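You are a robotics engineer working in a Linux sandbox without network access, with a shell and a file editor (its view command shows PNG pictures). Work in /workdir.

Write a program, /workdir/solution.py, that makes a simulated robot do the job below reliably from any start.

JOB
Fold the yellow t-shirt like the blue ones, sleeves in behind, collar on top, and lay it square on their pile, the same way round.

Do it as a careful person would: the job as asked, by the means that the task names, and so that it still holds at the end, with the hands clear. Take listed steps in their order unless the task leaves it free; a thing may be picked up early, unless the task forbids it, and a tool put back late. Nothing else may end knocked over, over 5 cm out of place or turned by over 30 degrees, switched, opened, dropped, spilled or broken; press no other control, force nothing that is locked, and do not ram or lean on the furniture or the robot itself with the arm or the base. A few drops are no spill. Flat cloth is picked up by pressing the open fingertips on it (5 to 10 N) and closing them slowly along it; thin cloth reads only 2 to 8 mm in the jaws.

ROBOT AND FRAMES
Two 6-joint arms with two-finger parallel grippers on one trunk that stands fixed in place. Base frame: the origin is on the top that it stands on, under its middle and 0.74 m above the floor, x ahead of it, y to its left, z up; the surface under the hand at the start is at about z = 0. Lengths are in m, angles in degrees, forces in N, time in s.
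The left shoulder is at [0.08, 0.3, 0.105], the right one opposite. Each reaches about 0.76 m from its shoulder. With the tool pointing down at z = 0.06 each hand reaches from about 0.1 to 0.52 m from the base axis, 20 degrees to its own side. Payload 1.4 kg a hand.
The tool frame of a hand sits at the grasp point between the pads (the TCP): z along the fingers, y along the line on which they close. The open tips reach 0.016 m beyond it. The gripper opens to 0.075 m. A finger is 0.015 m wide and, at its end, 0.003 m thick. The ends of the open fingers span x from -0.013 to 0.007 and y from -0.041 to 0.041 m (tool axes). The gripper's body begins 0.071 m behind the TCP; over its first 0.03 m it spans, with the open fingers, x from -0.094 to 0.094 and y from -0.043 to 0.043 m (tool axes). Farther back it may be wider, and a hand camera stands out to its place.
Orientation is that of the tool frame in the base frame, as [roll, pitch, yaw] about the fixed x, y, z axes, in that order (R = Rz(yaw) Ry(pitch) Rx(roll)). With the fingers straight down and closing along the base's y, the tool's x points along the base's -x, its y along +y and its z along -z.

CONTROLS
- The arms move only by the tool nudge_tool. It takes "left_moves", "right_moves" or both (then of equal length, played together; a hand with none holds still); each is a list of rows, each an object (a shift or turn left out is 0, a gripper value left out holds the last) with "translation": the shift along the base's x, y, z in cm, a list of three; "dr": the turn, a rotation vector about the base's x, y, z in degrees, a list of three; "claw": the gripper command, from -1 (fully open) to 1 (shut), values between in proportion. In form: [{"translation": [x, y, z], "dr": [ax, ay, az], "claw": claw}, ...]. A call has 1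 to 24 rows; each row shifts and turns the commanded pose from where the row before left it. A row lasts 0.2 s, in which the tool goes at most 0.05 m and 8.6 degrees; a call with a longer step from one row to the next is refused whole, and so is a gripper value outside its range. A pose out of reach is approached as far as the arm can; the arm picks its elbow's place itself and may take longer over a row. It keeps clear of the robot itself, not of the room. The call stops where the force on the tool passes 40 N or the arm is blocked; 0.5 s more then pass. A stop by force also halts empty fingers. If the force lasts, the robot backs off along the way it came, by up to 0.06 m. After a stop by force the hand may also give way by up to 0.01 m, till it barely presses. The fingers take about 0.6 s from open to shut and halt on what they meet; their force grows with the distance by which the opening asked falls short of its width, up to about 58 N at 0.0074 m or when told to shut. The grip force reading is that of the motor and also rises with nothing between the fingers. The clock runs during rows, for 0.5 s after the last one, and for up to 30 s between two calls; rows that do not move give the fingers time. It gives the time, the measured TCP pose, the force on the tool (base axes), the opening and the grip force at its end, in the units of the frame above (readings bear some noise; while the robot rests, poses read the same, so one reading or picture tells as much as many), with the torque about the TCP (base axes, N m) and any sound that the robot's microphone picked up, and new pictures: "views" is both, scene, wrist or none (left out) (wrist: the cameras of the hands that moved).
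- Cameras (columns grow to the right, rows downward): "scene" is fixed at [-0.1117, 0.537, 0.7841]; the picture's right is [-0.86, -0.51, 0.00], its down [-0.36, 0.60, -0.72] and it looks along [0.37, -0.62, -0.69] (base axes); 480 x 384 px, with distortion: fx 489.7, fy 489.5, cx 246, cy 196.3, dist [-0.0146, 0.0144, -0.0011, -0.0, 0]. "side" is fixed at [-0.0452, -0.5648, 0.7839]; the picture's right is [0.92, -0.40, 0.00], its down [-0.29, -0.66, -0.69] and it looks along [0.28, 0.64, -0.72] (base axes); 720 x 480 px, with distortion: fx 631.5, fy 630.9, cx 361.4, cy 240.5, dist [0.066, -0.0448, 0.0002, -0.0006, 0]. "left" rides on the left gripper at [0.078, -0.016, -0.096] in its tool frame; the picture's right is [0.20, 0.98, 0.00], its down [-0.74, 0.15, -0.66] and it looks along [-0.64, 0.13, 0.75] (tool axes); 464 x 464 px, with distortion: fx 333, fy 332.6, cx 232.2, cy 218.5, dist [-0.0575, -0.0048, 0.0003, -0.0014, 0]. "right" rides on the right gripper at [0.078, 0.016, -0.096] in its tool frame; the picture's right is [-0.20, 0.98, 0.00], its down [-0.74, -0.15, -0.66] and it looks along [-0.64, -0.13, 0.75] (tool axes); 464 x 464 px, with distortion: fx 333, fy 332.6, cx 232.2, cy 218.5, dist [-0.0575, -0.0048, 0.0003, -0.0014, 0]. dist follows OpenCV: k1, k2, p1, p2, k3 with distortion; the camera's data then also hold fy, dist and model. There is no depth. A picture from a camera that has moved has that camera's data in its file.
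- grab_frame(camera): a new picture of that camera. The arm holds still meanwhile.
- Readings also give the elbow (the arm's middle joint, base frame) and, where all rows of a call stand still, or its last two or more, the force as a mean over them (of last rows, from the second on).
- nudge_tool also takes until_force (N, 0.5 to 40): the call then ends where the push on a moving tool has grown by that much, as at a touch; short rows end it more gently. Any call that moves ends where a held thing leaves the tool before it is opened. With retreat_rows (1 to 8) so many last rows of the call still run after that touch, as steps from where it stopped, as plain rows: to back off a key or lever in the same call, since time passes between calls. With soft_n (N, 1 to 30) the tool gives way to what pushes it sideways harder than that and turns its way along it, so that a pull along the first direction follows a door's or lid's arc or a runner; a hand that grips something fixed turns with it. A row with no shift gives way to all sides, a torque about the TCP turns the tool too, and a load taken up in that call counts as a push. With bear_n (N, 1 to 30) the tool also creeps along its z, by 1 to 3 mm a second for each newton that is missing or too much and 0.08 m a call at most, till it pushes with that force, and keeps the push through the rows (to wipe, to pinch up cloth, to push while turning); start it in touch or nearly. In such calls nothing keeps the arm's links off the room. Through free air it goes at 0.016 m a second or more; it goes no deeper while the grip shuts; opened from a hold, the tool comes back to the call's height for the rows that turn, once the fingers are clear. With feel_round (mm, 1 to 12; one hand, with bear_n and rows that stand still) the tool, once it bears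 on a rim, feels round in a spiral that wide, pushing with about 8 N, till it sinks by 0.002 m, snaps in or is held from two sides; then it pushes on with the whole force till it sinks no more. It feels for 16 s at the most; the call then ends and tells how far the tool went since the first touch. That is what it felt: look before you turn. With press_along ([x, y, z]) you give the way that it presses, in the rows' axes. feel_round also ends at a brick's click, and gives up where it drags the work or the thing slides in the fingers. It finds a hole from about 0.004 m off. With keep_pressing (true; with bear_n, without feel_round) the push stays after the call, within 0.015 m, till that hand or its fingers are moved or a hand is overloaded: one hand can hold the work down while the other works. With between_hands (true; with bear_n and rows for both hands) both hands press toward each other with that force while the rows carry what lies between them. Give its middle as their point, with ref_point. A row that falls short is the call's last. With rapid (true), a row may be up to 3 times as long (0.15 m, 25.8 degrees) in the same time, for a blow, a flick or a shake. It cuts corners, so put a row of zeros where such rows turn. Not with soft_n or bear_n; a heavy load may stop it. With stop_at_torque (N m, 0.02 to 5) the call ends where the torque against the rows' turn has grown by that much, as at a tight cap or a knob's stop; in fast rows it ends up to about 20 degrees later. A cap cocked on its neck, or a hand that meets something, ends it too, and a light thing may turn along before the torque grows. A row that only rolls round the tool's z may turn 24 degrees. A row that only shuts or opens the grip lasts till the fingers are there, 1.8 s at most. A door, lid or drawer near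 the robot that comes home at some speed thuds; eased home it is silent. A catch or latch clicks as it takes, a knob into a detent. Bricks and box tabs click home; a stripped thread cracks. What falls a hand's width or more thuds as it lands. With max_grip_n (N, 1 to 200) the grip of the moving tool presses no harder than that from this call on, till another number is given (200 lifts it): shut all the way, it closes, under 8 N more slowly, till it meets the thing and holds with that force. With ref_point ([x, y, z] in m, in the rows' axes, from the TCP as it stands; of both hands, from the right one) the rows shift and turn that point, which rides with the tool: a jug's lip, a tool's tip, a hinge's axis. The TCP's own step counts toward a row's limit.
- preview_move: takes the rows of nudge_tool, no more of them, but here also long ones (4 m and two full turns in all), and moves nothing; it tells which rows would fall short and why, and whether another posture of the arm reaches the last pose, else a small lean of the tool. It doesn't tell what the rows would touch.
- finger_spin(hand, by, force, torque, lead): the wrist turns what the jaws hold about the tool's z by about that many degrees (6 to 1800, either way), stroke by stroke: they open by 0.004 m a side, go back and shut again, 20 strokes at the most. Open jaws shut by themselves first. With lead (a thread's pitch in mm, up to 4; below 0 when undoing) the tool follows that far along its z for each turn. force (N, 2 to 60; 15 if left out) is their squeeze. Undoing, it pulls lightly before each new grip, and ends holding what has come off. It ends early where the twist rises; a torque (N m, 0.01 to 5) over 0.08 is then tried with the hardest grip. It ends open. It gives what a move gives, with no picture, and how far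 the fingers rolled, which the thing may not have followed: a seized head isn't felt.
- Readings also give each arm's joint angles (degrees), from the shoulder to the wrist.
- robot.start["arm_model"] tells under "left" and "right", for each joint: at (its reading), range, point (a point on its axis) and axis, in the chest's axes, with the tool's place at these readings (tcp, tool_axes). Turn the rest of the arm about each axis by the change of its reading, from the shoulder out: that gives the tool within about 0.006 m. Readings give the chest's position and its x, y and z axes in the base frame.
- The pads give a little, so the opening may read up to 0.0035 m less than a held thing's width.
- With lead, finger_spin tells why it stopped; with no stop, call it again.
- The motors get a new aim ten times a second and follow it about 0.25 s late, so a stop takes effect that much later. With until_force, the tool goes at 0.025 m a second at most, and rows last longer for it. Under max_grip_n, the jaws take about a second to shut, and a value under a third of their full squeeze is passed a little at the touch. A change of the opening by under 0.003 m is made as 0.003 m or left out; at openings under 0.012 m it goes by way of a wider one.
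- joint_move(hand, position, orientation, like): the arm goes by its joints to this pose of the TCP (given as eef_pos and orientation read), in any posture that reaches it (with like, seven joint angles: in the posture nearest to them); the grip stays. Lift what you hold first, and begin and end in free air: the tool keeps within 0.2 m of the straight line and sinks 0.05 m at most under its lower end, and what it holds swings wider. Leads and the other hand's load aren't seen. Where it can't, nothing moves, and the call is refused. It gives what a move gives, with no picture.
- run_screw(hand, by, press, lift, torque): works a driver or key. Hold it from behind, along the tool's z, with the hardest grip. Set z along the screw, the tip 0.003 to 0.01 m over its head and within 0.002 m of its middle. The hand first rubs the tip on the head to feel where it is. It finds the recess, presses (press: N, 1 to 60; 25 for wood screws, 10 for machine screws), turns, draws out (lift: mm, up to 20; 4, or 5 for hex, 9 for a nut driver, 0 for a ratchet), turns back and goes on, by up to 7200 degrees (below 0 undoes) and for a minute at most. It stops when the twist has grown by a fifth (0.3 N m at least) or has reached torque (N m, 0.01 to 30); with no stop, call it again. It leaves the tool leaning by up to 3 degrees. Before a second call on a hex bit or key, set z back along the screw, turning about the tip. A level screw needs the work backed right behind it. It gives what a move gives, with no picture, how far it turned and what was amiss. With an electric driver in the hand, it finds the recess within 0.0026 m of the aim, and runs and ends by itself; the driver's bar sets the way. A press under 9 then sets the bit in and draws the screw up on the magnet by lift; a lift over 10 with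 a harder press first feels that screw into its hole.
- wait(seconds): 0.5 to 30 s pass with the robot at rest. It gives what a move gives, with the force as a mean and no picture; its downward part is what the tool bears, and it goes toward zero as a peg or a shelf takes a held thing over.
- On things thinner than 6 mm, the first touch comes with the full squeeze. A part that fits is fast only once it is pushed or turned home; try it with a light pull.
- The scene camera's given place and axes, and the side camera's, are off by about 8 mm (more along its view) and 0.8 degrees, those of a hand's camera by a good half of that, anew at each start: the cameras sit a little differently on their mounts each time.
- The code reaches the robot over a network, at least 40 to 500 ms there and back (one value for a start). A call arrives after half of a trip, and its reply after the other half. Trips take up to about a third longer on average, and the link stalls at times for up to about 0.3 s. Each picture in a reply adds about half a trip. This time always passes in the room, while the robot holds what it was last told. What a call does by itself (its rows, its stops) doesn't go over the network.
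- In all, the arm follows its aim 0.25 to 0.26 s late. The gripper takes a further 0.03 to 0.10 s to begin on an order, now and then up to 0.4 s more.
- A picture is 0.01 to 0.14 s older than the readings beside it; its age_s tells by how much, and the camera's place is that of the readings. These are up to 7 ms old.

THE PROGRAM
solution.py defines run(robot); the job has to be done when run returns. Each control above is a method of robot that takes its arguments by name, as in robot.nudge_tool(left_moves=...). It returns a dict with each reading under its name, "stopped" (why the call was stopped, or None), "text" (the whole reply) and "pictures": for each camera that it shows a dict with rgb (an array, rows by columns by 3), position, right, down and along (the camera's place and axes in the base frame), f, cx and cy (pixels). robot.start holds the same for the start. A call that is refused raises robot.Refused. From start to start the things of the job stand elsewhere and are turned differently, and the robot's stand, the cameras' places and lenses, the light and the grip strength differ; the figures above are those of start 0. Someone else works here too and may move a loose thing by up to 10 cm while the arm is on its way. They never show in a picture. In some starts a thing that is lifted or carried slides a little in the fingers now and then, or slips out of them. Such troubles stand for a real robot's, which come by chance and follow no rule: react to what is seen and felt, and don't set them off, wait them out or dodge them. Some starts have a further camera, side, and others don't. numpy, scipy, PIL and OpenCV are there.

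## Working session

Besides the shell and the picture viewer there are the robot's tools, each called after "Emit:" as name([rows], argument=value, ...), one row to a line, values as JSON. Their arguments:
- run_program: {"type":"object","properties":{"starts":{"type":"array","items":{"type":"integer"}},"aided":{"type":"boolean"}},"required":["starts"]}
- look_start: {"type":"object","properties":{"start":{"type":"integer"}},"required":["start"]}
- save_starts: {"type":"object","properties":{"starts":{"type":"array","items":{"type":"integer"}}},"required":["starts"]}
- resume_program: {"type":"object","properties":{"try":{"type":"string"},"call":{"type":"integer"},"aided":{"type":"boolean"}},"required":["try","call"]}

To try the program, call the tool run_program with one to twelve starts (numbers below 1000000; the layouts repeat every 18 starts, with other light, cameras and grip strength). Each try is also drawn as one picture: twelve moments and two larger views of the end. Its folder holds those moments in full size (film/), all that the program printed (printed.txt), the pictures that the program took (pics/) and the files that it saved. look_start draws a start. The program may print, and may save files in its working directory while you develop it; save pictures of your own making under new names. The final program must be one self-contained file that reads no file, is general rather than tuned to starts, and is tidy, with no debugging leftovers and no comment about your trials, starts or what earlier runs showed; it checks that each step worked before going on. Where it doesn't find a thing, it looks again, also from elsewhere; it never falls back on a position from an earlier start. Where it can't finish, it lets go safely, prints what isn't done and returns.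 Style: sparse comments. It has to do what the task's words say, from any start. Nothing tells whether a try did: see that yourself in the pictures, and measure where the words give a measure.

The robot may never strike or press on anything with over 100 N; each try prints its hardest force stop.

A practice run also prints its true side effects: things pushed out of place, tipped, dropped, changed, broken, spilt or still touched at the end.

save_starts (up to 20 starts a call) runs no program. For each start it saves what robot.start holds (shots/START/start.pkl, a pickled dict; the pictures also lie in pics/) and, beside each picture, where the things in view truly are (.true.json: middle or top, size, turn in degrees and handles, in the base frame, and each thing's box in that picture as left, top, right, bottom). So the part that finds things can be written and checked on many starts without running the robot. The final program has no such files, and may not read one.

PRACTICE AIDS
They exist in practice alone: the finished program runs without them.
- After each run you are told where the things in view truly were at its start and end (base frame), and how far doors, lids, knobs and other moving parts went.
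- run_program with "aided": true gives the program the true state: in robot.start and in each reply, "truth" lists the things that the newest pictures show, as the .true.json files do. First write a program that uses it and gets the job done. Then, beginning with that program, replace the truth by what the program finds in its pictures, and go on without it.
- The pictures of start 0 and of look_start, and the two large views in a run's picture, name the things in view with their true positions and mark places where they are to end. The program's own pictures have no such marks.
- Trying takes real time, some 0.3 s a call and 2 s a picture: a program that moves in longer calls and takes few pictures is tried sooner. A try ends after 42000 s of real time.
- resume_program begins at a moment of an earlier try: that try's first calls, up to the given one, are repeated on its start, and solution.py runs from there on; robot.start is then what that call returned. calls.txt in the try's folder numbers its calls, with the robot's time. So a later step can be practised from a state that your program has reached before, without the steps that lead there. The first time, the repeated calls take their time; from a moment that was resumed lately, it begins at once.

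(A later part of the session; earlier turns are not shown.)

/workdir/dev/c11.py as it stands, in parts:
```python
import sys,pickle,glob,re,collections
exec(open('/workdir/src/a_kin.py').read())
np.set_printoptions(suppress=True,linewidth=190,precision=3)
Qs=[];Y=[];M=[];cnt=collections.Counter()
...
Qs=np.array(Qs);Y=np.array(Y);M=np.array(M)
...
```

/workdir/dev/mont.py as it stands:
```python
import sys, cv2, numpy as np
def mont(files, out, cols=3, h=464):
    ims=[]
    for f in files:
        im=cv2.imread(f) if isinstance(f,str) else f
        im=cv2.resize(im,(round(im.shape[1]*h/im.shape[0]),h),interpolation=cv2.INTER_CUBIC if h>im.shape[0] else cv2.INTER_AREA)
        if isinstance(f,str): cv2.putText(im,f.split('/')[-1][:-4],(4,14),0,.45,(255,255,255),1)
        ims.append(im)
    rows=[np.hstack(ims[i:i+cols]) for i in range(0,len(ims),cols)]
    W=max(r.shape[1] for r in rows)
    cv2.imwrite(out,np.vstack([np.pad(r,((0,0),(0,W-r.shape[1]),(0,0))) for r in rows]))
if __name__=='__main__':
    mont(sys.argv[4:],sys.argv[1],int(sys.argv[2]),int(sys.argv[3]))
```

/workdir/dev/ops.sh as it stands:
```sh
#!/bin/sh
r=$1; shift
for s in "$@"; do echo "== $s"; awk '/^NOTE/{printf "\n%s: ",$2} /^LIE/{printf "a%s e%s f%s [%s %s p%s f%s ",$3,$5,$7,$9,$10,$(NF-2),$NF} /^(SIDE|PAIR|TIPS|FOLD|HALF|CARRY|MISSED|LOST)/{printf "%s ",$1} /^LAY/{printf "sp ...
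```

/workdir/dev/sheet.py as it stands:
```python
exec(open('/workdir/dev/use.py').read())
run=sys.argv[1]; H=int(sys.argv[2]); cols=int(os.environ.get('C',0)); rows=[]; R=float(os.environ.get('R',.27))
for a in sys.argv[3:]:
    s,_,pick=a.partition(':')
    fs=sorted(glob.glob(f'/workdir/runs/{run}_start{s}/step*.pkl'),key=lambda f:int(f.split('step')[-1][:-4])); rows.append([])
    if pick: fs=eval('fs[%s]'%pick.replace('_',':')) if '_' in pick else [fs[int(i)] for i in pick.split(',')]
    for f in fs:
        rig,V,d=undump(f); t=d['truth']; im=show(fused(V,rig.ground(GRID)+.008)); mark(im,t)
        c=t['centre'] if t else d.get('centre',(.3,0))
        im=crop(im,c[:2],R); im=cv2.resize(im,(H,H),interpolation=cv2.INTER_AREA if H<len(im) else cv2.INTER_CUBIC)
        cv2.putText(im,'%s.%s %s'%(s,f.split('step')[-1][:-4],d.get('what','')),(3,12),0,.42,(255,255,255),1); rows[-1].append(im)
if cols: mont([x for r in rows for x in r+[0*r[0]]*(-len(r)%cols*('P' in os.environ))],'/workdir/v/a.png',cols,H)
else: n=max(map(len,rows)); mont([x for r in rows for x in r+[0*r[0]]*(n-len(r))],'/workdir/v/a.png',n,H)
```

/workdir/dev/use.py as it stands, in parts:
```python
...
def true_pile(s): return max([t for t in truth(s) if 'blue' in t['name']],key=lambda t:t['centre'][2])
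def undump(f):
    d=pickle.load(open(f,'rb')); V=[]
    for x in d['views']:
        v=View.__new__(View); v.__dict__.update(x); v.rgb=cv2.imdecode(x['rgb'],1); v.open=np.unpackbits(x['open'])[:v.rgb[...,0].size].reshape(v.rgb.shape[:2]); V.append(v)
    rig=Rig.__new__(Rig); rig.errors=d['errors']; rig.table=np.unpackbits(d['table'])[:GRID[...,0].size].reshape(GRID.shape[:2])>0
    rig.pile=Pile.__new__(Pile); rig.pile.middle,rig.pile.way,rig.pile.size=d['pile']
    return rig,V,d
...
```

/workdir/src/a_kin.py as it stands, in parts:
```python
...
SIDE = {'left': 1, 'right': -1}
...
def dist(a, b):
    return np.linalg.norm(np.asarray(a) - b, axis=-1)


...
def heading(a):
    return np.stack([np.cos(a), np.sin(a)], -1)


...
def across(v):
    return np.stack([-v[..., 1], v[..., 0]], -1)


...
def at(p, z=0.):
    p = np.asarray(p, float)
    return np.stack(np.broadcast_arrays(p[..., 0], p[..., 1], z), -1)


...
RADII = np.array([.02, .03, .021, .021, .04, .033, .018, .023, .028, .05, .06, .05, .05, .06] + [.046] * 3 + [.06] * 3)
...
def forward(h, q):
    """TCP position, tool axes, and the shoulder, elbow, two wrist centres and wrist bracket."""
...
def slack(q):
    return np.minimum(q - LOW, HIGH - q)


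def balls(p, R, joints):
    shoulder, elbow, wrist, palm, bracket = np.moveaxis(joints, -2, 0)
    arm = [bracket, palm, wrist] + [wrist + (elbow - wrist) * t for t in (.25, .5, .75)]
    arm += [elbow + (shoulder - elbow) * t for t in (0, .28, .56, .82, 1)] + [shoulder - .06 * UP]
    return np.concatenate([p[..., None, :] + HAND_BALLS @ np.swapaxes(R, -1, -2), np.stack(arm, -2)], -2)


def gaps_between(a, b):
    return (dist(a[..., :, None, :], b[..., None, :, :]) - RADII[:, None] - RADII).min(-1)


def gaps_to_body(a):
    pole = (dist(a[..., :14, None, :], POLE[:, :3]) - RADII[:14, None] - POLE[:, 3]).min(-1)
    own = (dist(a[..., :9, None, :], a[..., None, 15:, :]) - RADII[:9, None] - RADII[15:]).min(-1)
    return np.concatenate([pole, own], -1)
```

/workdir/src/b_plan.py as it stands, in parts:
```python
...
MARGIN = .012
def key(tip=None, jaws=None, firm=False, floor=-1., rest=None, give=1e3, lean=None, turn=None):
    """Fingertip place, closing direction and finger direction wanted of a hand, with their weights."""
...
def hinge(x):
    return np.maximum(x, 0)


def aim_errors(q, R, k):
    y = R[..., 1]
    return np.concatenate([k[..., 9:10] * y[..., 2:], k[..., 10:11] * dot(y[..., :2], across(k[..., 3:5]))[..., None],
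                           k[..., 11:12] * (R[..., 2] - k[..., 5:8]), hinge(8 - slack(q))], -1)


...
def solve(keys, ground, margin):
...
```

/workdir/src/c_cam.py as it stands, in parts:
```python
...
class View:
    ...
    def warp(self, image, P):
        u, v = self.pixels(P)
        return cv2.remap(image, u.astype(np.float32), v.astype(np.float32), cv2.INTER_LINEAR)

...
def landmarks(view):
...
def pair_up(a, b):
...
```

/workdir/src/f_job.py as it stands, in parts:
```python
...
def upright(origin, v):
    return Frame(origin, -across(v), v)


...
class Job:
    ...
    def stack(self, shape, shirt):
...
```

```bash
cd /workdir; cat > dev/c17.py <<'E'
__name__='x'
exec(open('/workdir/dev/c11.py').read())
k=M==3; Qs,Y=Qs[k],Y[k]
p,R,J=forward('left',Qs[:,:6]); a=balls(p,R,J); b=balls(*forward('right',Qs[:,6:])); g=np.minimum(gaps_to_body(a).min(1),gaps_between(a,b).min(1))
np.set_printoptions(precision=2)
o=np.nonzero((Y>0)&(g>.012))[0]; print(len(o))
for i in o[::5]: print(Y[i],'%.3f'%g[i],gaps_to_body(a[i]).argmin(),p[i],Qs[i,:6].round().astype(int))
im=np.full((700,1400,3),255,np.uint8)
for i in np.argsort(Y,kind='stable'):
    if g[i]>.012:
        c=(0,170,0) if Y[i]==0 else (0,0,255) if Y[i]==2 else (255,0,0)
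        cv2.circle(im,(int(350-p[i,1]*1000),int(500-p[i,0]*1000)),1+(Y[i]>0),c,-1)
        cv2.circle(im,(int(1050+Qs[i,3]*3.5),int(350-Qs[i,5]*2.8)),1+(Y[i]>0),c,-1)
cv2.imwrite('/workdir/v/a.png',im)
E
python3 dev/c17.py
```

```text
138
2 0.033 18 [0.07 0.15 0.03] [ 37   3 144  60  59  39]
2 0.027 7 [ 0.06 -0.2   0.07] [82 38 71 51 81 64]
2 0.029 13 [ 0.11 -0.19  0.04] [ 77  42  69  60  53 -95]
2 0.024 13 [ 0.23 -0.25  0.05] [ 82  42  78  15 133  36]
1 0.016 11 [ 0.07 -0.11  0.21] [ 96  24  58  79 100 -26]
2 0.021 7 [ 0.12 -0.2   0.04] [ 85  39  72  47 107  60]
2 0.017 13 [ 0.12 -0.21  0.04] [ 83  48  57  60 101  65]
2 0.021 7 [ 0.1  -0.18  0.07] [86 22 97 23 94 12]
2 0.013 7 [ 0.12 -0.19  0.05] [81 35 78 39 87  9]
2 0.012 13 [ 0.11 -0.21  0.04] [ 83  59  34  80 100  70]
2 0.025 21 [0.11 0.19 0.04] [ 29  23 128  75  68  17]
2 0.026 18 [0.09 0.17 0.03] [ 35  -5 145  59  68  42]
2 0.014 7 [ 0.09 -0.22  0.07] [85 25 97 11 81 -6]
2 0.012 11 [ 0.12 -0.23  0.06] [ 79  27 100   1  74 -14]
2 0.031 13 [ 0.23 -0.29  0.03] [ 78  49  68  17 114  36]
2 0.047 12 [ 0.2  -0.18  0.03] [ 80  36  85  36 124  76]
2 0.015 18 [0.07 0.13 0.03] [ 62 -43 157  47  79  70]
2 0.023 12 [ 0.21 -0.31  0.11] [ 81  38  88 -18 114  21]
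2 0.024 18 [0.06 0.16 0.06] [101 -33 143  62  86 -65]
1 0.017 10 [ 0.08 -0.2   0.2 ] [ 97  16  85  39 103 -96]
2 0.028 13 [ 0.1  -0.21  0.06] [77 37 77 47 80 90]
2 0.013 13 [ 0.11 -0.2   0.05] [ 83  60  31  82 101  64]
2 0.024 13 [ 0.2  -0.28  0.05] [ 79  41  78  13 107  41]
2 0.036 4 [ 0.07 -0.17  0.03] [ 82  26 102  17  61 -37]
2 0.022 17 [0.2  0.22 0.05] [ 76 -18 150  58 121 -66]
2 0.027 10 [ 0.12 -0.21  0.04] [ 79  25 111 -10  75 -11]
2 0.036 11 [ 0.1  -0.19  0.02] [ 81  28 100  21  66 -70]
2 0.014 7 [ 0.12 -0.2   0.05] [82 40 70 47 93 22]
```

View /workdir/v/a.png

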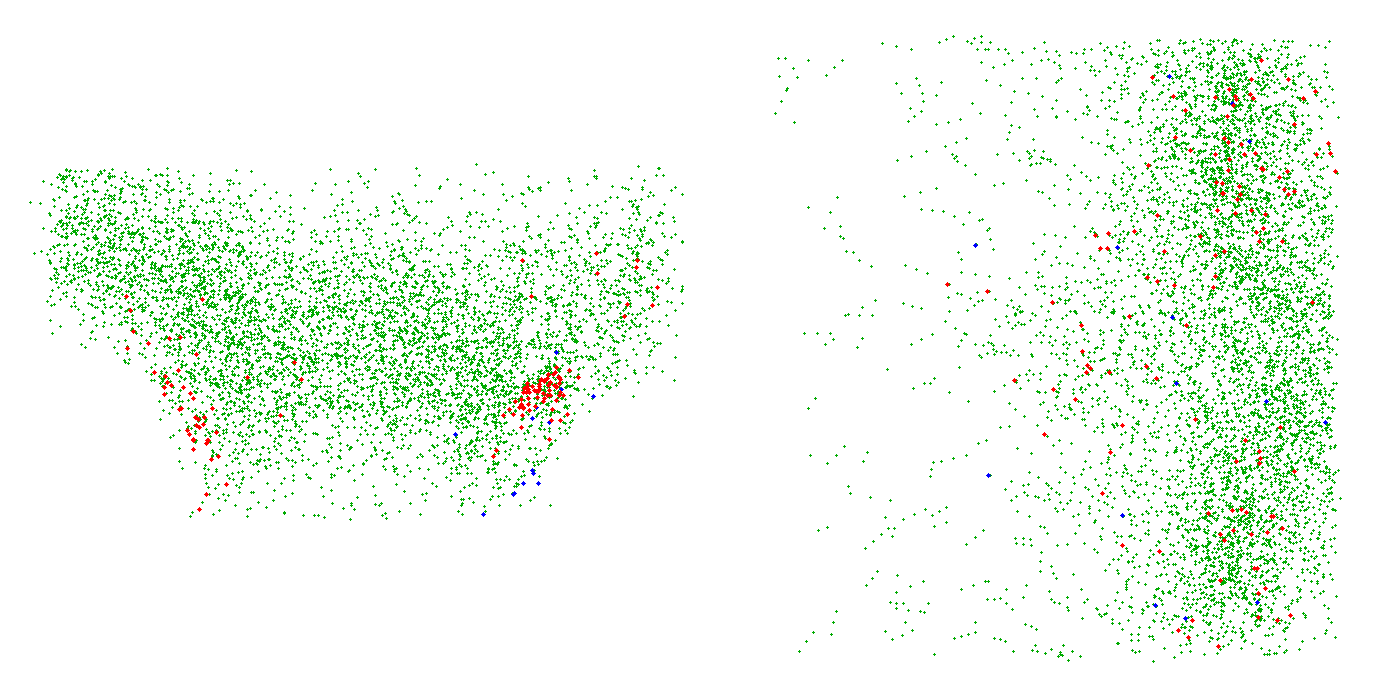

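```bash
cd /workdir; cat > dev/c17.py <<'E'
__name__='x'
exec(open('/workdir/dev/c11.py').read())
a=balls(*forward('left',Qs[:,:6])); b=balls(*forward('right',Qs[:,6:])); g0=np.minimum(np.minimum(gaps_to_body(a).min(1),gaps_to_body(b).min(1)),gaps_between(a,b).min(1))
p,R,J=forward('left',Qs[:,:6])
def plate(a,x):
    d=np.abs(np.stack([a[...,:9,0]-.06,abs(a[...,:9,1])-.3,a[...,:9,2]],-1))-x[:3]
    return (np.linalg.norm(np.maximum(d,0),axis=-1)+np.minimum(d.max(-1),0)-RADII[:9]-x[3]).min(-1)
def cost(x):
    g=np.minimum(g0,plate(a,x)); z=np.where(Y>0,g+.002,-g-.012)/.004
    return (np.logaddexp(0,z)*np.where(Y>0,3,1)).sum()
r=minimize(cost,[.036,.1,.02,0.],method='Nelder-Mead',options=dict(maxiter=300)); print(r.x,r.fun,cost([0,0,-1,0]))
for x in (r.x,[.036,.1,.02,.005]):
  g=np.minimum(g0,plate(a,np.array(x)))
  for t in (0,.005,.012,.02): print(t,((Y>0)&(g>t)&(M==3)).sum(),((Y==0)&(g<t)&(M==3)).sum())
np.set_printoptions(precision=2)
g=np.minimum(g0,plate(a,r.x))
for i in np.nonzero((Y>0)&(g>.012))[0]: print(Y[i],'%.3f'%g[i],gaps_to_body(a[i]).argmin(),p[i],Qs[i,:6].round().astype(int))
E
python3 dev/c17.py
```

```text
[ 0.084  0.157  0.097 -0.034] 6553.452895302789 9585.736446336017
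0 223 1546
0.005 63 2163
0.012 14 2791
0.02 6 3363
0 448 1216
0.005 234 1761
0.012 99 2396
0.02 46 2940
1 0.015 19 [0.41 0.14 0.08] [ 32  22  88  63  92 -79]
1 0.019 13 [ 0.41 -0.11  0.11] [ 49  31  76  34  76 -50]
1 0.015 21 [0.33 0.03 0.12] [ 47  22  79  67  87 -24]
1 0.016 21 [0.22 0.18 0.05] [ 66   2 130  58 123 -16]
1 0.015 7 [ 0.02 -0.19  0.21] [95 15 81 35 93 11]
1 0.021 12 [ 0.15 -0.21  0.36] [ 88  23  44  57 127  75]
1 0.016 11 [ 0.07 -0.11  0.21] [ 96  24  58  79 100 -26]
1 0.044 9 [ 0.08 -0.18  0.35] [ 97  16  55  59 103 -90]
1 0.044 9 [ 0.09 -0.19  0.36] [ 99   6  80  30 113 -91]
1 0.024 10 [ 0.11 -0.21  0.36] [ 97   6  96 -17 122 -45]
1 0.017 10 [ 0.1  -0.24  0.37] [ 91  14  70  21  96 -59]
1 0.016 7 [ 0.03 -0.18  0.35] [101   2  84  19 122  36]
1 0.026 7 [ 0.01 -0.16  0.36] [88  8 66 52 80 88]
1 0.019 7 [-0.01 -0.13  0.2 ] [ 97  20  67  62  79 -19]
1 0.025 7 [ 0.01 -0.16  0.35] [87  0 84 34 78 98]
1 0.017 10 [ 0.08 -0.2   0.2 ] [ 97  16  85  39 103 -96]
1 0.014 7 [ 0.03 -0.18  0.36] [ 96  -7 112 -21 104  37]
1 0.017 7 [ 0.02 -0.17  0.36] [ 91   6  70  36  75 -12]
```

```bash
cd /workdir
sh dev/ops.sh 011 136 16 107 49 122 57 77 24 134 119 66 90 | cut -c1-110; python3 dev/sheet.py 011 128 136 107 57 24 134 66 90 122 77 16
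```

```text
== 136

0: a0.026 e22.8 f0.44 0.961 0.896 p0 f0 span0.000 
1: a0.046 e14.0 f0.44 0.942 0.966 p0 f0 TIPS span0.000 
2: a0.053 e12.2 f0.58 0.952 0.944 p0 f0 TIPS span0.414 MISSED 
3: a0.053 e12.3 f0.58 0.957 0.942 p0 f0 TIPS span0.414 LOST 
4: a0.083 e6.6 f0.32 0.981 0.997 p0 f0 SIDE pv pv pv LOST 
5: a0.100 e8.1 f0.12 0.967 0.964 p0 f-1 SIDE pv pv pv 
6: a0.100 e7.7 f0.13 0.953 0.989 p0 f-1 SIDE pv pv pv 
7: a0.098 e10.0 f0.10 0.942 0.983 p0 f-1 SIDE pv pv pv 
8: a0.096 e12.1 f0.08 0.928 0.958 p0 f-1 TIPS span0.000 
9: a0.053 e15.4 f0.42 0.977 0.93 p0 f0 TIPS span0.425 pv LOST 
10: a0.089 e7.3 f0.22 0.982 0.979 p231 f1 SIDE pv pv pv LOST 
11: a0.109 e6.5 f0.05 0.959 0.982 p0 f-1 FOLD pv pv pv LOST 
12: FOLD 
== 16

0: a0.026 e23.1 f0.44 0.918 0.909 p0 f0 span0.000 
1: a0.048 e13.8 f0.56 0.916 0.973 p0 f0 TIPS span0.410 pv pv 
2: a0.066 e8.0 f0.43 0.965 0.979 p0 f0 SIDE 
3: a0.096 e10.1 f0.06 0.923 0.972 p0 f-1 FOLD 
4: FOLD 
5: HALF 
6: CARRY 
7: 
== 107

0: a0.024 e24.2 f0.44 0.883 0.937 p0 f0 span0.000 
1: a0.054 e11.0 f0.48 0.955 0.954 p0 f0 TIPS span0.000 
2: a0.046 e17.1 f0.56 0.892 1.016 p0 f0 TIPS span0.425 pv pv pv MISSED 
3: a0.045 e17.2 f0.56 0.917 1.005 p0 f0 TIPS span0.425 pv pv pv 
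4: a0.047 e13.6 f0.56 0.95 0.977 p0 f0 TIPS span0.000 
5: a0.034 e19.2 f0.44 0.922 0.966 p0 f0 TIPS span0.000 
6: a0.044 e15.6 f0.56 0.907 0.946 p0 f0 TIPS span0.374 
7: a0.037 e18.3 f0.56 0.954 0.91 p0 f0 TIPS span0.000 
8: a0.040 e18.6 f0.49 0.91 0.898 p0 f0 TIPS span0.000 
9: a0.037 e18.5 f0.56 0.931 0.915 p0 f0 TIPS span0.374 
10: a0.051 e13.6 f0.56 0.977 0.931 p0 f0 TIPS span0.000 
11: a0.050 e14.8 f0.44 0.964 0.973 p0 f0 TIPS span0.000 
12: a0.035 e18.9 f0.56 0.917 0.97 p0 f0 TIPS span0.392 
== 49

0: a0.027 e23.6 f0.51 0.935 0.715 p0 f0 span0.000 
1: a0.041 e17.1 f0.56 0.941 0.902 p0 f0 TIPS span0.000 
2: a0.055 e15.6 f0.55 0.989 0.912 p211 f-1 TIPS span0.389 
3: a0.069 e9.7 f0.61 0.963 0.961 p128 f0 SIDE 
4: a0.114 e5.5 f0.00 0.983 0.975 p0 f-1 FOLD 
5: FOLD 
6: HALF 
7: CARRY 
8: 
== 122

0: a0.024 e23.8 f0.56 0.933 0.934 p0 f0 span0.000 
1: a0.046 e16.5 f0.47 0.959 0.895 p0 f0 TIPS span0.000 
2: a0.051 e15.8 f0.42 0.947 0.987 p0 f0 TIPS span0.425 pv pv 
3: a0.073 e10.5 f0.39 0.982 0.969 p0 f0 SIDE pv pv pv LOST 
4: a0.112 e6.4 f0.00 0.986 0.96 p227 f1 SIDE pv pv pv LOST 
5: a0.078 e14.4 f0.45 1.007 0.974 p0 f0 TIPS span0.000 
6: a0.045 e16.3 f0.45 1.001 0.917 p0 f0 TIPS span0.425 pv pv pv 
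7: a0.083 e4.4 f0.30 0.991 1.004 p0 f0 SIDE pv pv pv LOST 
8: a0.104 e7.2 f0.05 0.982 0.968 p0 f-1 FOLD pv pv 
9: FOLD 
10: HALF pv pv pv MISSED 
11: HALF pv pv pv MISSED 
12: HALF 
== 57

0: a0.024 e24.1 f0.44 0.944 0.91 p0 f0 span0.000 
1: a0.044 e17.2 f0.55 0.953 0.921 p0 f0 TIPS span0.000 MISSED 
2: a0.037 e19.6 f0.56 0.953 0.906 p0 f0 TIPS span0.000 
3: a0.038 e18.4 f0.44 0.893 0.928 p0 f0 TIPS span0.360 
4: a0.053 e12.4 f0.44 0.973 0.934 p0 f0 TIPS span0.000 
5: a0.027 e20.8 f0.56 0.943 0.943 p0 f0 TIPS span0.000 
6: a0.034 e19.5 f0.56 0.827 0.94 p0 f0 TIPS span0.382 
7: a0.067 e7.1 f0.38 0.99 0.95 p0 f0 SIDE 
8: a0.107 e6.8 f0.04 0.971 0.972 p369 f1 SIDE 
9: a0.094 e10.3 f0.10 0.946 0.97 p0 f-1 SIDE 
10: a0.107 e8.0 f0.05 0.947 0.981 p0 f-1 FOLD pv 
11: FOLD 
12: HALF 
== 77

0: a0.024 e24.4 f0.44 0.936 0.886 p0 f0 span0.000 
1: a0.045 e15.5 f0.56 0.931 0.96 p0 f0 TIPS span0.000 
2: a0.051 e12.2 f0.44 0.931 0.993 p0 f0 TIPS span0.388 pv 
3: a0.062 e9.8 f0.44 0.97 0.938 p0 f0 SIDE 
4: a0.098 e10.7 f0.06 0.934 0.968 p0 f-1 FOLD pv pv pv 
5: FOLD MISSED 
6: FOLD 
7: HALF 
8: CARRY 
9: 
== 24

0: a0.023 e24.1 f0.48 0.995 0.914 p0 f0 span0.000 
1: a0.044 e14.4 f0.44 0.895 0.967 p0 f0 TIPS span0.000 
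2: a0.050 e15.6 f0.45 0.976 0.931 p0 f0 TIPS span0.402 
3: a0.080 e8.8 f0.34 0.983 0.972 p0 f0 SIDE 
4: a0.088 e12.6 f0.17 0.943 0.984 p141 f1 TIPS span0.000 
5: a0.041 e17.1 f0.44 0.959 0.998 p0 f0 TIPS span0.425 
6: a0.078 e6.9 f0.35 0.976 0.978 p0 f0 SIDE 
7: a0.107 e5.0 f0.09 0.97 0.986 p318 f1 SIDE MISSED 
8: a0.106 e6.5 f0.04 0.967 0.954 p290 f1 SIDE MISSED 
9: a0.106 e6.1 f0.09 0.966 0.992 p293 f1 SIDE MISSED 
10: a0.105 e6.8 f0.09 0.965 0.976 p285 f1 SIDE MISSED 
11: a0.104 e6.8 f0.03 0.968 0.944 p270 f1 SIDE pv pv pv 
12: a0.099 e8.6 f0.88 0.956 0.991 p8 f1 SIDE 
== 134

0: a0.025 e23.8 f0.56 0.941 0.867 p0 f0 span0.000 
1: a0.059 e11.6 f0.56 0.976 0.988 p0 f0 TIPS span0.000 
2: a0.044 e15.2 f0.56 0.899 0.992 p0 f0 TIPS span0.407 
3: a0.072 e6.9 f0.52 0.993 0.994 p0 f0 SIDE pv pv pv MISSED 
4: a0.072 e7.4 f0.52 0.995 0.989 p0 f0 SIDE pv pv pv MISSED 
5: a0.071 e7.7 f0.52 0.987 0.993 p0 f0 SIDE pv pv pv LOST 
6: a0.108 e7.6 f0.01 0.979 0.963 p189 f1 SIDE pv MISSED 
7: a0.108 e7.7 f0.03 0.965 0.978 p219 f1 SIDE pv pv pv MISSED 
8: a0.104 e8.5 f0.04 0.964 0.971 p242 f1 SIDE pv pv pv MISSED 
9: a0.103 e8.7 f0.05 0.969 0.973 p240 f1 SIDE pv pv pv MISSED 
10: a0.103 e8.7 f0.04 0.958 0.975 p222 f1 SIDE pv pv pv MISSED 
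11: a0.103 e8.6 f0.05 0.969 0.975 p233 f1 SIDE pv pv pv MISSED 
12: a0.103 e8.7 f0.04 0.965 0.969 p229 f1 SIDE 
== 119

0: a0.027 e22.9 f0.45 0.662 0.846 p0 f0 span0.000 
1: a0.044 e15.2 f0.56 0.895 0.984 p0 f0 TIPS span0.410 LOST 
2: a0.065 e10.4 f0.42 0.982 0.934 p0 f0 SIDE 
3: a0.104 e8.8 f0.05 0.97 0.939 p0 f-1 FOLD pv pv pv 
4: FOLD 
5: HALF 
6: CARRY 
7: 
== 66

0: a0.027 e23.4 f0.45 0.686 0.844 p0 f0 span0.000 pv pv pv MISSED 
1: a0.027 e23.7 f0.56 0.933 0.883 p0 f0 span0.000 
2: a0.048 e14.1 f0.44 0.941 0.936 p0 f0 TIPS span0.000 
3: a0.052 e14.2 f0.49 0.96 0.887 p182 f1 TIPS span0.411 
4: a0.051 e11.7 f0.45 0.96 0.888 p0 f0 TIPS span0.000 
5: a0.041 e17.5 f0.51 0.921 0.843 p0 f0 TIPS span0.000 
6: a0.040 e17.1 f0.44 0.929 0.911 p0 f0 TIPS span0.363 LOST 
7: a0.080 e10.5 f0.19 0.964 0.927 p190 f1 SIDE 
8: a0.105 e6.6 f0.05 0.973 0.951 p0 f-1 FOLD 
9: FOLD MISSED 
10: FOLD 
11: HALF 
12: CARRY 
== 90

0: a0.027 e23.6 f0.55 0.712 0.851 p0 f0 span0.000 MISSED 
1: a0.025 e24.2 f0.56 0.919 0.907 p0 f0 span0.000 
2: a0.039 e17.9 f0.44 0.951 0.948 p0 f0 TIPS span0.000 
3: a0.046 e15.8 f0.56 0.962 0.899 p0 f0 TIPS span0.344 MISSED 
4: a0.047 e15.7 f0.55 0.957 0.909 p0 f0 TIPS span0.000 
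5: a0.032 e20.5 f0.44 0.961 0.821 p0 f0 TIPS span0.000 
6: a0.045 e16.0 f0.56 0.952 0.92 p0 f0 TIPS span0.362 
7: a0.062 e7.5 f0.49 0.996 0.985 p0 f0 PAIR span0.272 
8: a0.081 e11.2 f0.34 1.009 1.004 p0 f0 SIDE MISSED 
9: a0.070 e12.9 f0.64 0.979 0.987 p0 f0 TIPS span0.000 
10: a0.042 e14.9 f0.44 0.928 0.931 p0 f0 TIPS span0.000 
11: a0.051 e13.6 f0.55 0.963 0.917 p244 f-1 TIPS span0.370 
12: a0.072 e8.0 f0.64 0.976 0.956 p264 f-1 SIDE 
```

```bash
cd /workdir; C=6 R=.29 python3 dev/sheet.py 011 256 16:2,3 77:3,4 57:7,8,9,10 24:3,4,6,7 119:2,3 66:7,8 49:3,4 136:4,5,8 122:3,4,8
```

```text
(no output)
```

View /workdir/v/a.png

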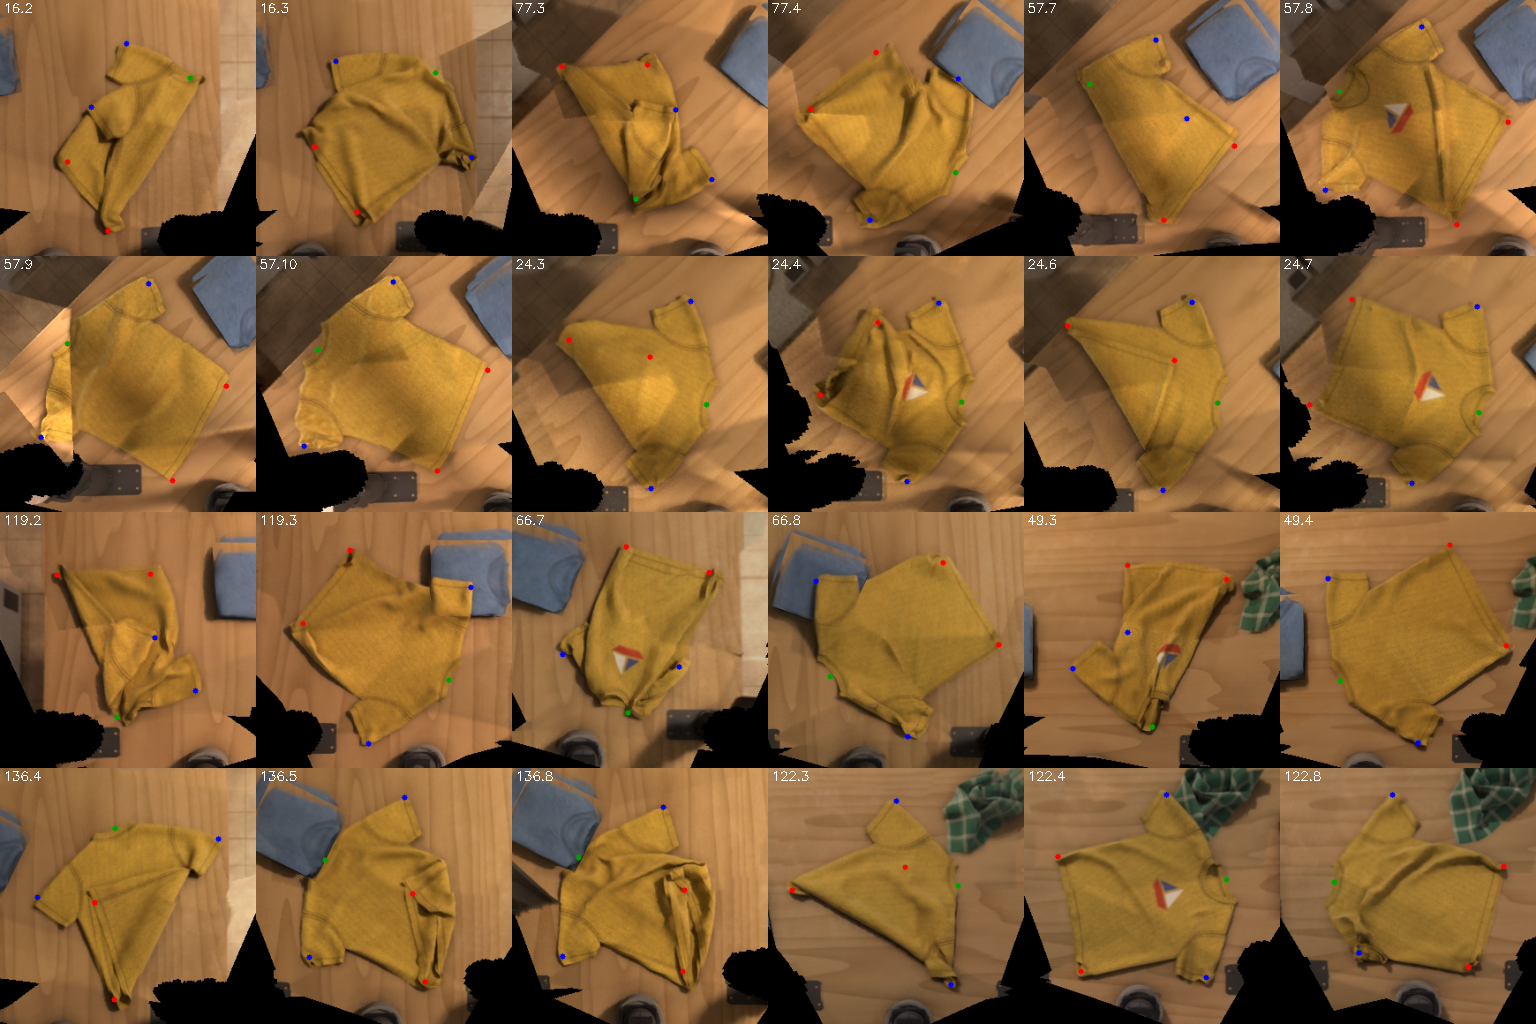

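```bash
cd /workdir; python3 - <<'E'
import re
s=open('src/a_kin.py').read()
s=s.replace('''def gaps_to_body(a):
''','''def gap_to_bases(p):
    d = np.stack([abs(p[..., 0] - .06), abs(abs(p[..., 1]) - .3), p[..., 2]], -1) - BASE
    return dist(np.maximum(d, 0), 0) + np.minimum(d.max(-1), 0)


def gaps_to_body(a):
''').replace("return np.concatenate([pole, own], -1)","return np.concatenate([pole, own, gap_to_bases(a[..., :9, :]) - RADII[:9]], -1)")
s=s.replace("POLE = ","BASE = np.array([.05, .122, .062])\nPOLE = ",1)
open('src/a_kin.py','w').write(s)
s=open('src/b_plan.py').read()
s=s.replace("hinge(8 - slack(q))], -1)","hinge(8 - slack(q)),\n                           hinge(50 - q[..., 2:3]) / 10], -1)")
open('src/b_plan.py','w').write(s)
E
cat > dev/c17.py <<'E'
__name__='x'
exec(open('/workdir/dev/c11.py').read())
a=balls(*forward('left',Qs[:,:6])); b=balls(*forward('right',Qs[:,6:])); g=np.minimum(np.minimum(gaps_to_body(a).min(1),gaps_to_body(b).min(1)),gaps_between(a,b).min(1))
for t in (0,.005,.012,.02): print(t,((Y>1)&(g>t)).sum(),((Y==1)&(g>t)).sum(),((Y==0)&(g<t)&(M==3)).sum())
E
python3 dev/c17.py
cat > dev/c18.py <<'E'
exec(open('/workdir/dev/use.py').read())
th=float(sys.argv[1]); out=[]
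for a in np.arange(-20,91,22):
  if (a+20)//22%2!=th: continue
  u=heading(np.radians(a)); v=across(u); print('R->L direction',a)
  for x in np.arange(.56,.11,-.04):
    row=[]
    for y in np.arange(.36,-.37,-.06):
        c=np.array([x,y]); keys={h:[key(at(c+s*.068*u,0),v,True,lean=at(-.3*s*u,-1))] for h,s in SIDE.items()}
        Q,cost=solve(keys,lambda p,s=0:0*p[...,0],MARGIN); row.append(min(cost,999)); out.append((x,y,a,cost,*Q[0]))
    print('%.2f'%x,' '.join('%3d'%r for r in row))
np.save('/tmp/pair%d.npy'%th,out)
E
export OMP_NUM_THREADS=1 OPENBLAS_NUM_THREADS=1; time (python3 dev/c18.py 0 > /tmp/p0.txt & python3 dev/c18.py 1 > /tmp/p1.txt; wait); paste /tmp/p0.txt /tmp/p1.txt
```

```text
0 207 101 1450
0.005 34 44 2049
0.012 0 18 2675
0.02 0 6 3186
R->L direction -20	R->L direction 2
0.56 999 594 204 118 175 137 114 140 328 614 999 999 999	0.56 999 322 105  71 110  68  73  89 164 377 999 999 999
0.52 999 342 108  73  93  83  78 106 124 335 775 999 999	0.52 644 180  70  59  36  39  56  65  84 184 494 999 999
0.48 736 201  77  53  58  57  56  59  72 150 419 999 999	0.48 386 100  46  42  28  27  42  50  65  94 252 767 999
0.44 473 127  53  42  34  31  37  44  57  82 225 672 999	0.44 239  61  30  31  27  17  29  38  53  65 134 417 999
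0.40 314  82  45  34  24  16  22  30  45  63 121 392 999	0.40 153  38  18  11   6   8   9  28  43  55  78 236 810
0.36 221  62  42  31  15   9  14  23  35  53  76 238 824	0.36 103  31  15   5   2   4   5   9  22  46  61 138 489
0.32 165  57  42  27  13   6  10  11  27  44  63 146 540	0.32  75  33  14   3   0   0   2   3  16  27  53  91 307
0.28 141  58  42  31  15   3   4   7  15  37  58 107 363	0.28  71  39  23   3   0   0   0   2   5  18  47  74 204
0.24 146  90  59  41  12   2   2   6   7  31  51 117 264	0.24 100  84  30   7   0   0   0   0   1  28  46  78 146
0.20 297 302 247  57   7   0   0   7   8  24  83 199 294	0.20 358 405  69  22   0   0   5   0   0  51 127 233 181
0.16 999 843 428 313   6   0   3  26   4  28 412 792 681	0.16 923 999 362 116   1   1  10   0   0  97 662 860 416
0.12 999 999 931 487   8   0 113  79   2  25 663 999 999	0.12 999 999 703 116   0  39 130  23   0 164 693 999 713
R->L direction 24	R->L direction 46
0.56 698 199  60  46  46  49  54  62  95 223 581 999 999	0.56 545 155  47  29  23  34  38  45  57 114 300 852 999
0.52 389  96  37  32  34  37  43  50  61 105 282 822 999	0.52 281  56  17  16  12  20  25  32  40  58 142 423 999
0.48 217  45  23  24  16  17  21  29  49  63 143 426 999	0.48 147  23  10   3   2   5   7  11  28  39  69 214 702
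0.44 121  26  14   8   5   5  12  17  37  49  76 228 757	0.44  70  13   5   1   0   0   1   5   9  27  42 108 383
0.40  67  16   7   2   1   2   2  12  26  38  54 125 433	0.40  32   8   2   0   0   0   0   0   3  18  30  58 214
0.36  41  13   3   0   0   0   0   2  15  28  42  73 256	0.36  18   6   0   0   0   0   0   0   0  10  21  37 121
0.32  30  11   1   0   0   0   0   0   4  12  33  52 158	0.32  14   4   0   0   0   0   0   0   0   4  13  26  69
0.28  34  15   1   0   0   0   0   0   0  10  20  41 100	0.28  12   3   0   0   0   0   0   0   0   0   8  19  43
0.24  73  31   4   0   0   0   0   0   0   7  24  40  67	0.24  18   3   0   0   0   0   0   0   6   4   2  14  30
0.20 225 175  26   2   1   2   0   0   1  21 112 128  61	0.20 115  30   1   0   0   0   0   0   7  21  45  21  24
0.16 999 324 226   2   2   6   0   0  10 315 711 558 199	0.16 270 302  76   1   2   0   0   0  50 108 391 202  87
0.12 999 964 513   5   1  85  87   0  10 505 999 999 592	0.12 884 715 197   2   7  59   7   0  83 536 999 740 133
R->L direction 68	R->L direction 90
0.56 569 155  36  18  12   9  10  23  31  51 144 434 999	0.56 785 234  62  22  13   5   1   5  13  22  62 234 785
0.52 281  56  14   6   3   2   3  13  19  29  61 208 691	0.52 396 101  24  13   6   0   0   0   6  13  24 101 396
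0.48 139  20   8   2   0   0   0   4  10  18  31  96 360	0.48 200  39  14   6   2   0   0   0   2   6  14  39 200
0.44  62  12   4   0   0   0   0   0   0   6  20  44 190	0.44  97  18   8   2   0   0   0   0   0   2   8  18  97
0.40  26   8   2   0   0   0   0   0   0   0  12  25  98	0.40  43  12   4   0   0   0   0   0   0   0   4  12  43
0.36  14   5   0   0   0   0   0   0   0   0   4  17  49	0.36  20   7   1   0   0   0   0   0   0   0   1   7  20
0.32  11   3   0   0   0   0   0   0   0   0   3  11  27	0.32  14   4   0   0   0   0   0   0   0   0   0   4  14
0.28   8   1   0   0   0   0   0   0   0   0   1   7  19	0.28  10   2   0   0   0   0   0   0   0   0   0   2  10
0.24   7   1   0   0   0   0   0   0   0   0   0   4  14	0.24   7   1   0   0   0   0   0   0   0   0   0   1   7
0.20  19   0   0   0   0   0   0   1   3   5   4   2  10	0.20   6   0   0   0   0   0   1   0   0   0   0   0   6
0.16  79  65  13   0   0   0   0   5  17  48 134  43  14	0.16  33   2   6   7   0   1   2   1   0   7   6   2  31
0.12 439 229 104   8   0   0   0   3 138 325 749 285  57	0.12  98 114 289 117  35   5   4   5  35 117 289 117  98
real	0m41.231s
user	1m15.018s
sys	0m0.385s
```

```bash
cd /workdir; cat > dev/c19.py <<'E'
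exec(open('/workdir/dev/use.py').read())
for s in sys.argv[2:]:
    E=[];n=0
    for f in sorted(glob.glob(f'/workdir/runs/{sys.argv[1]}_start{s}/step*.pkl'))[:6]:
        rig,V,d=undump(f); L=[landmarks(v) for v in V]
        for i,j in combinations(range(len(V)),2):
            p=pair_up(L[i],L[j]); n+=1
            if p is not None: E.append((np.median(dist(*p))*1000,V[i].name==V[j].name))
    E=np.array(E); print(s,len(E),n,'same arm',np.percentile(E[E[:,1]>0,0],[50,90,100]).round(1),'other',np.percentile(E[E[:,1]==0,0],[50,90,100]).round(1))
E
export OMP_NUM_THREADS=1; (python3 dev/c19.py 011 136 16 107 49 122 57 & python3 dev/c19.py 011 77 24 134 119 66 90; wait)
cat > dev/c20.py <<'E'
exec(open('/workdir/dev/use.py').read())
ims=[]
for s in (0,2,8,10,13,16):
    rig,V,d=undump(glob.glob(f'/workdir/runs/01[23]_start{s}/step0.pkl')[0]); t=true_pile(s); c=np.array(t['centre'][:2]); w=heading(np.radians(t['yaw']+90))
    P=upright(c,w); g=np.mgrid[.125:-.125:250j,-.125:.125:250j]; X=c+g[0][...,None]*w-g[1][...,None]*across(w)
    for v in sorted(V,key=lambda v:(v.warp(v.open,at(X,.04)).mean()<.9)+dist(v.eye[:2],c))[:2]:
        im=np.ascontiguousarray(v.warp(v.rgb,at(X,.036))[...,::-1]); cv2.rectangle(im,(35,25),(215,225),(0,255,0),1); e=v.eye[:2]-c
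        cv2.putText(im,'%d eye %.2f %.2f'%(s,-e@across(w),e@w),(3,12),0,.42,(255,255,255),1); ims.append(im)
mont(ims,'/workdir/v/a.png',6,250)
E
python3 dev/c20.py
```

```text
136 35 36 same arm [5.3 7.8 9. ] other [ 8.5 12.8 15.7]
16 40 45 same arm [4.1 7.1 9. ] other [ 5.6  8.5 10.4]
107 36 36 same arm [ 5.1 23.  50.5] other [ 9.9 23.7 26.8]
49 36 36 same arm [ 6.6 11.6 12.1] other [ 7.4  9.1 12.6]
122 36 36 same arm [4.1 6.7 7. ] other [ 7.6 10.5 14.1]
57 35 36 same arm [ 8.6 14.2 29.3] other [ 8.4 20.4 29.7]
77 38 45 same arm [5.  6.8 9.5] other [ 4.4  9.4 11.8]
24 35 36 same arm [5.2 7.9 9.6] other [6.3 8.9 9.2]
134 29 36 same arm [ 5.1 13.1 14.4] other [ 7.   8.6 11.3]
119 33 36 same arm [ 4.1 13.3 76.2] other [5.6 7.8 9.5]
66 35 36 same arm [ 4.9  8.9 10.3] other [ 6.1  9.4 11. ]
90 27 36 same arm [ 4.5 17.2 25. ] other [ 8.  14.6 64. ]
```

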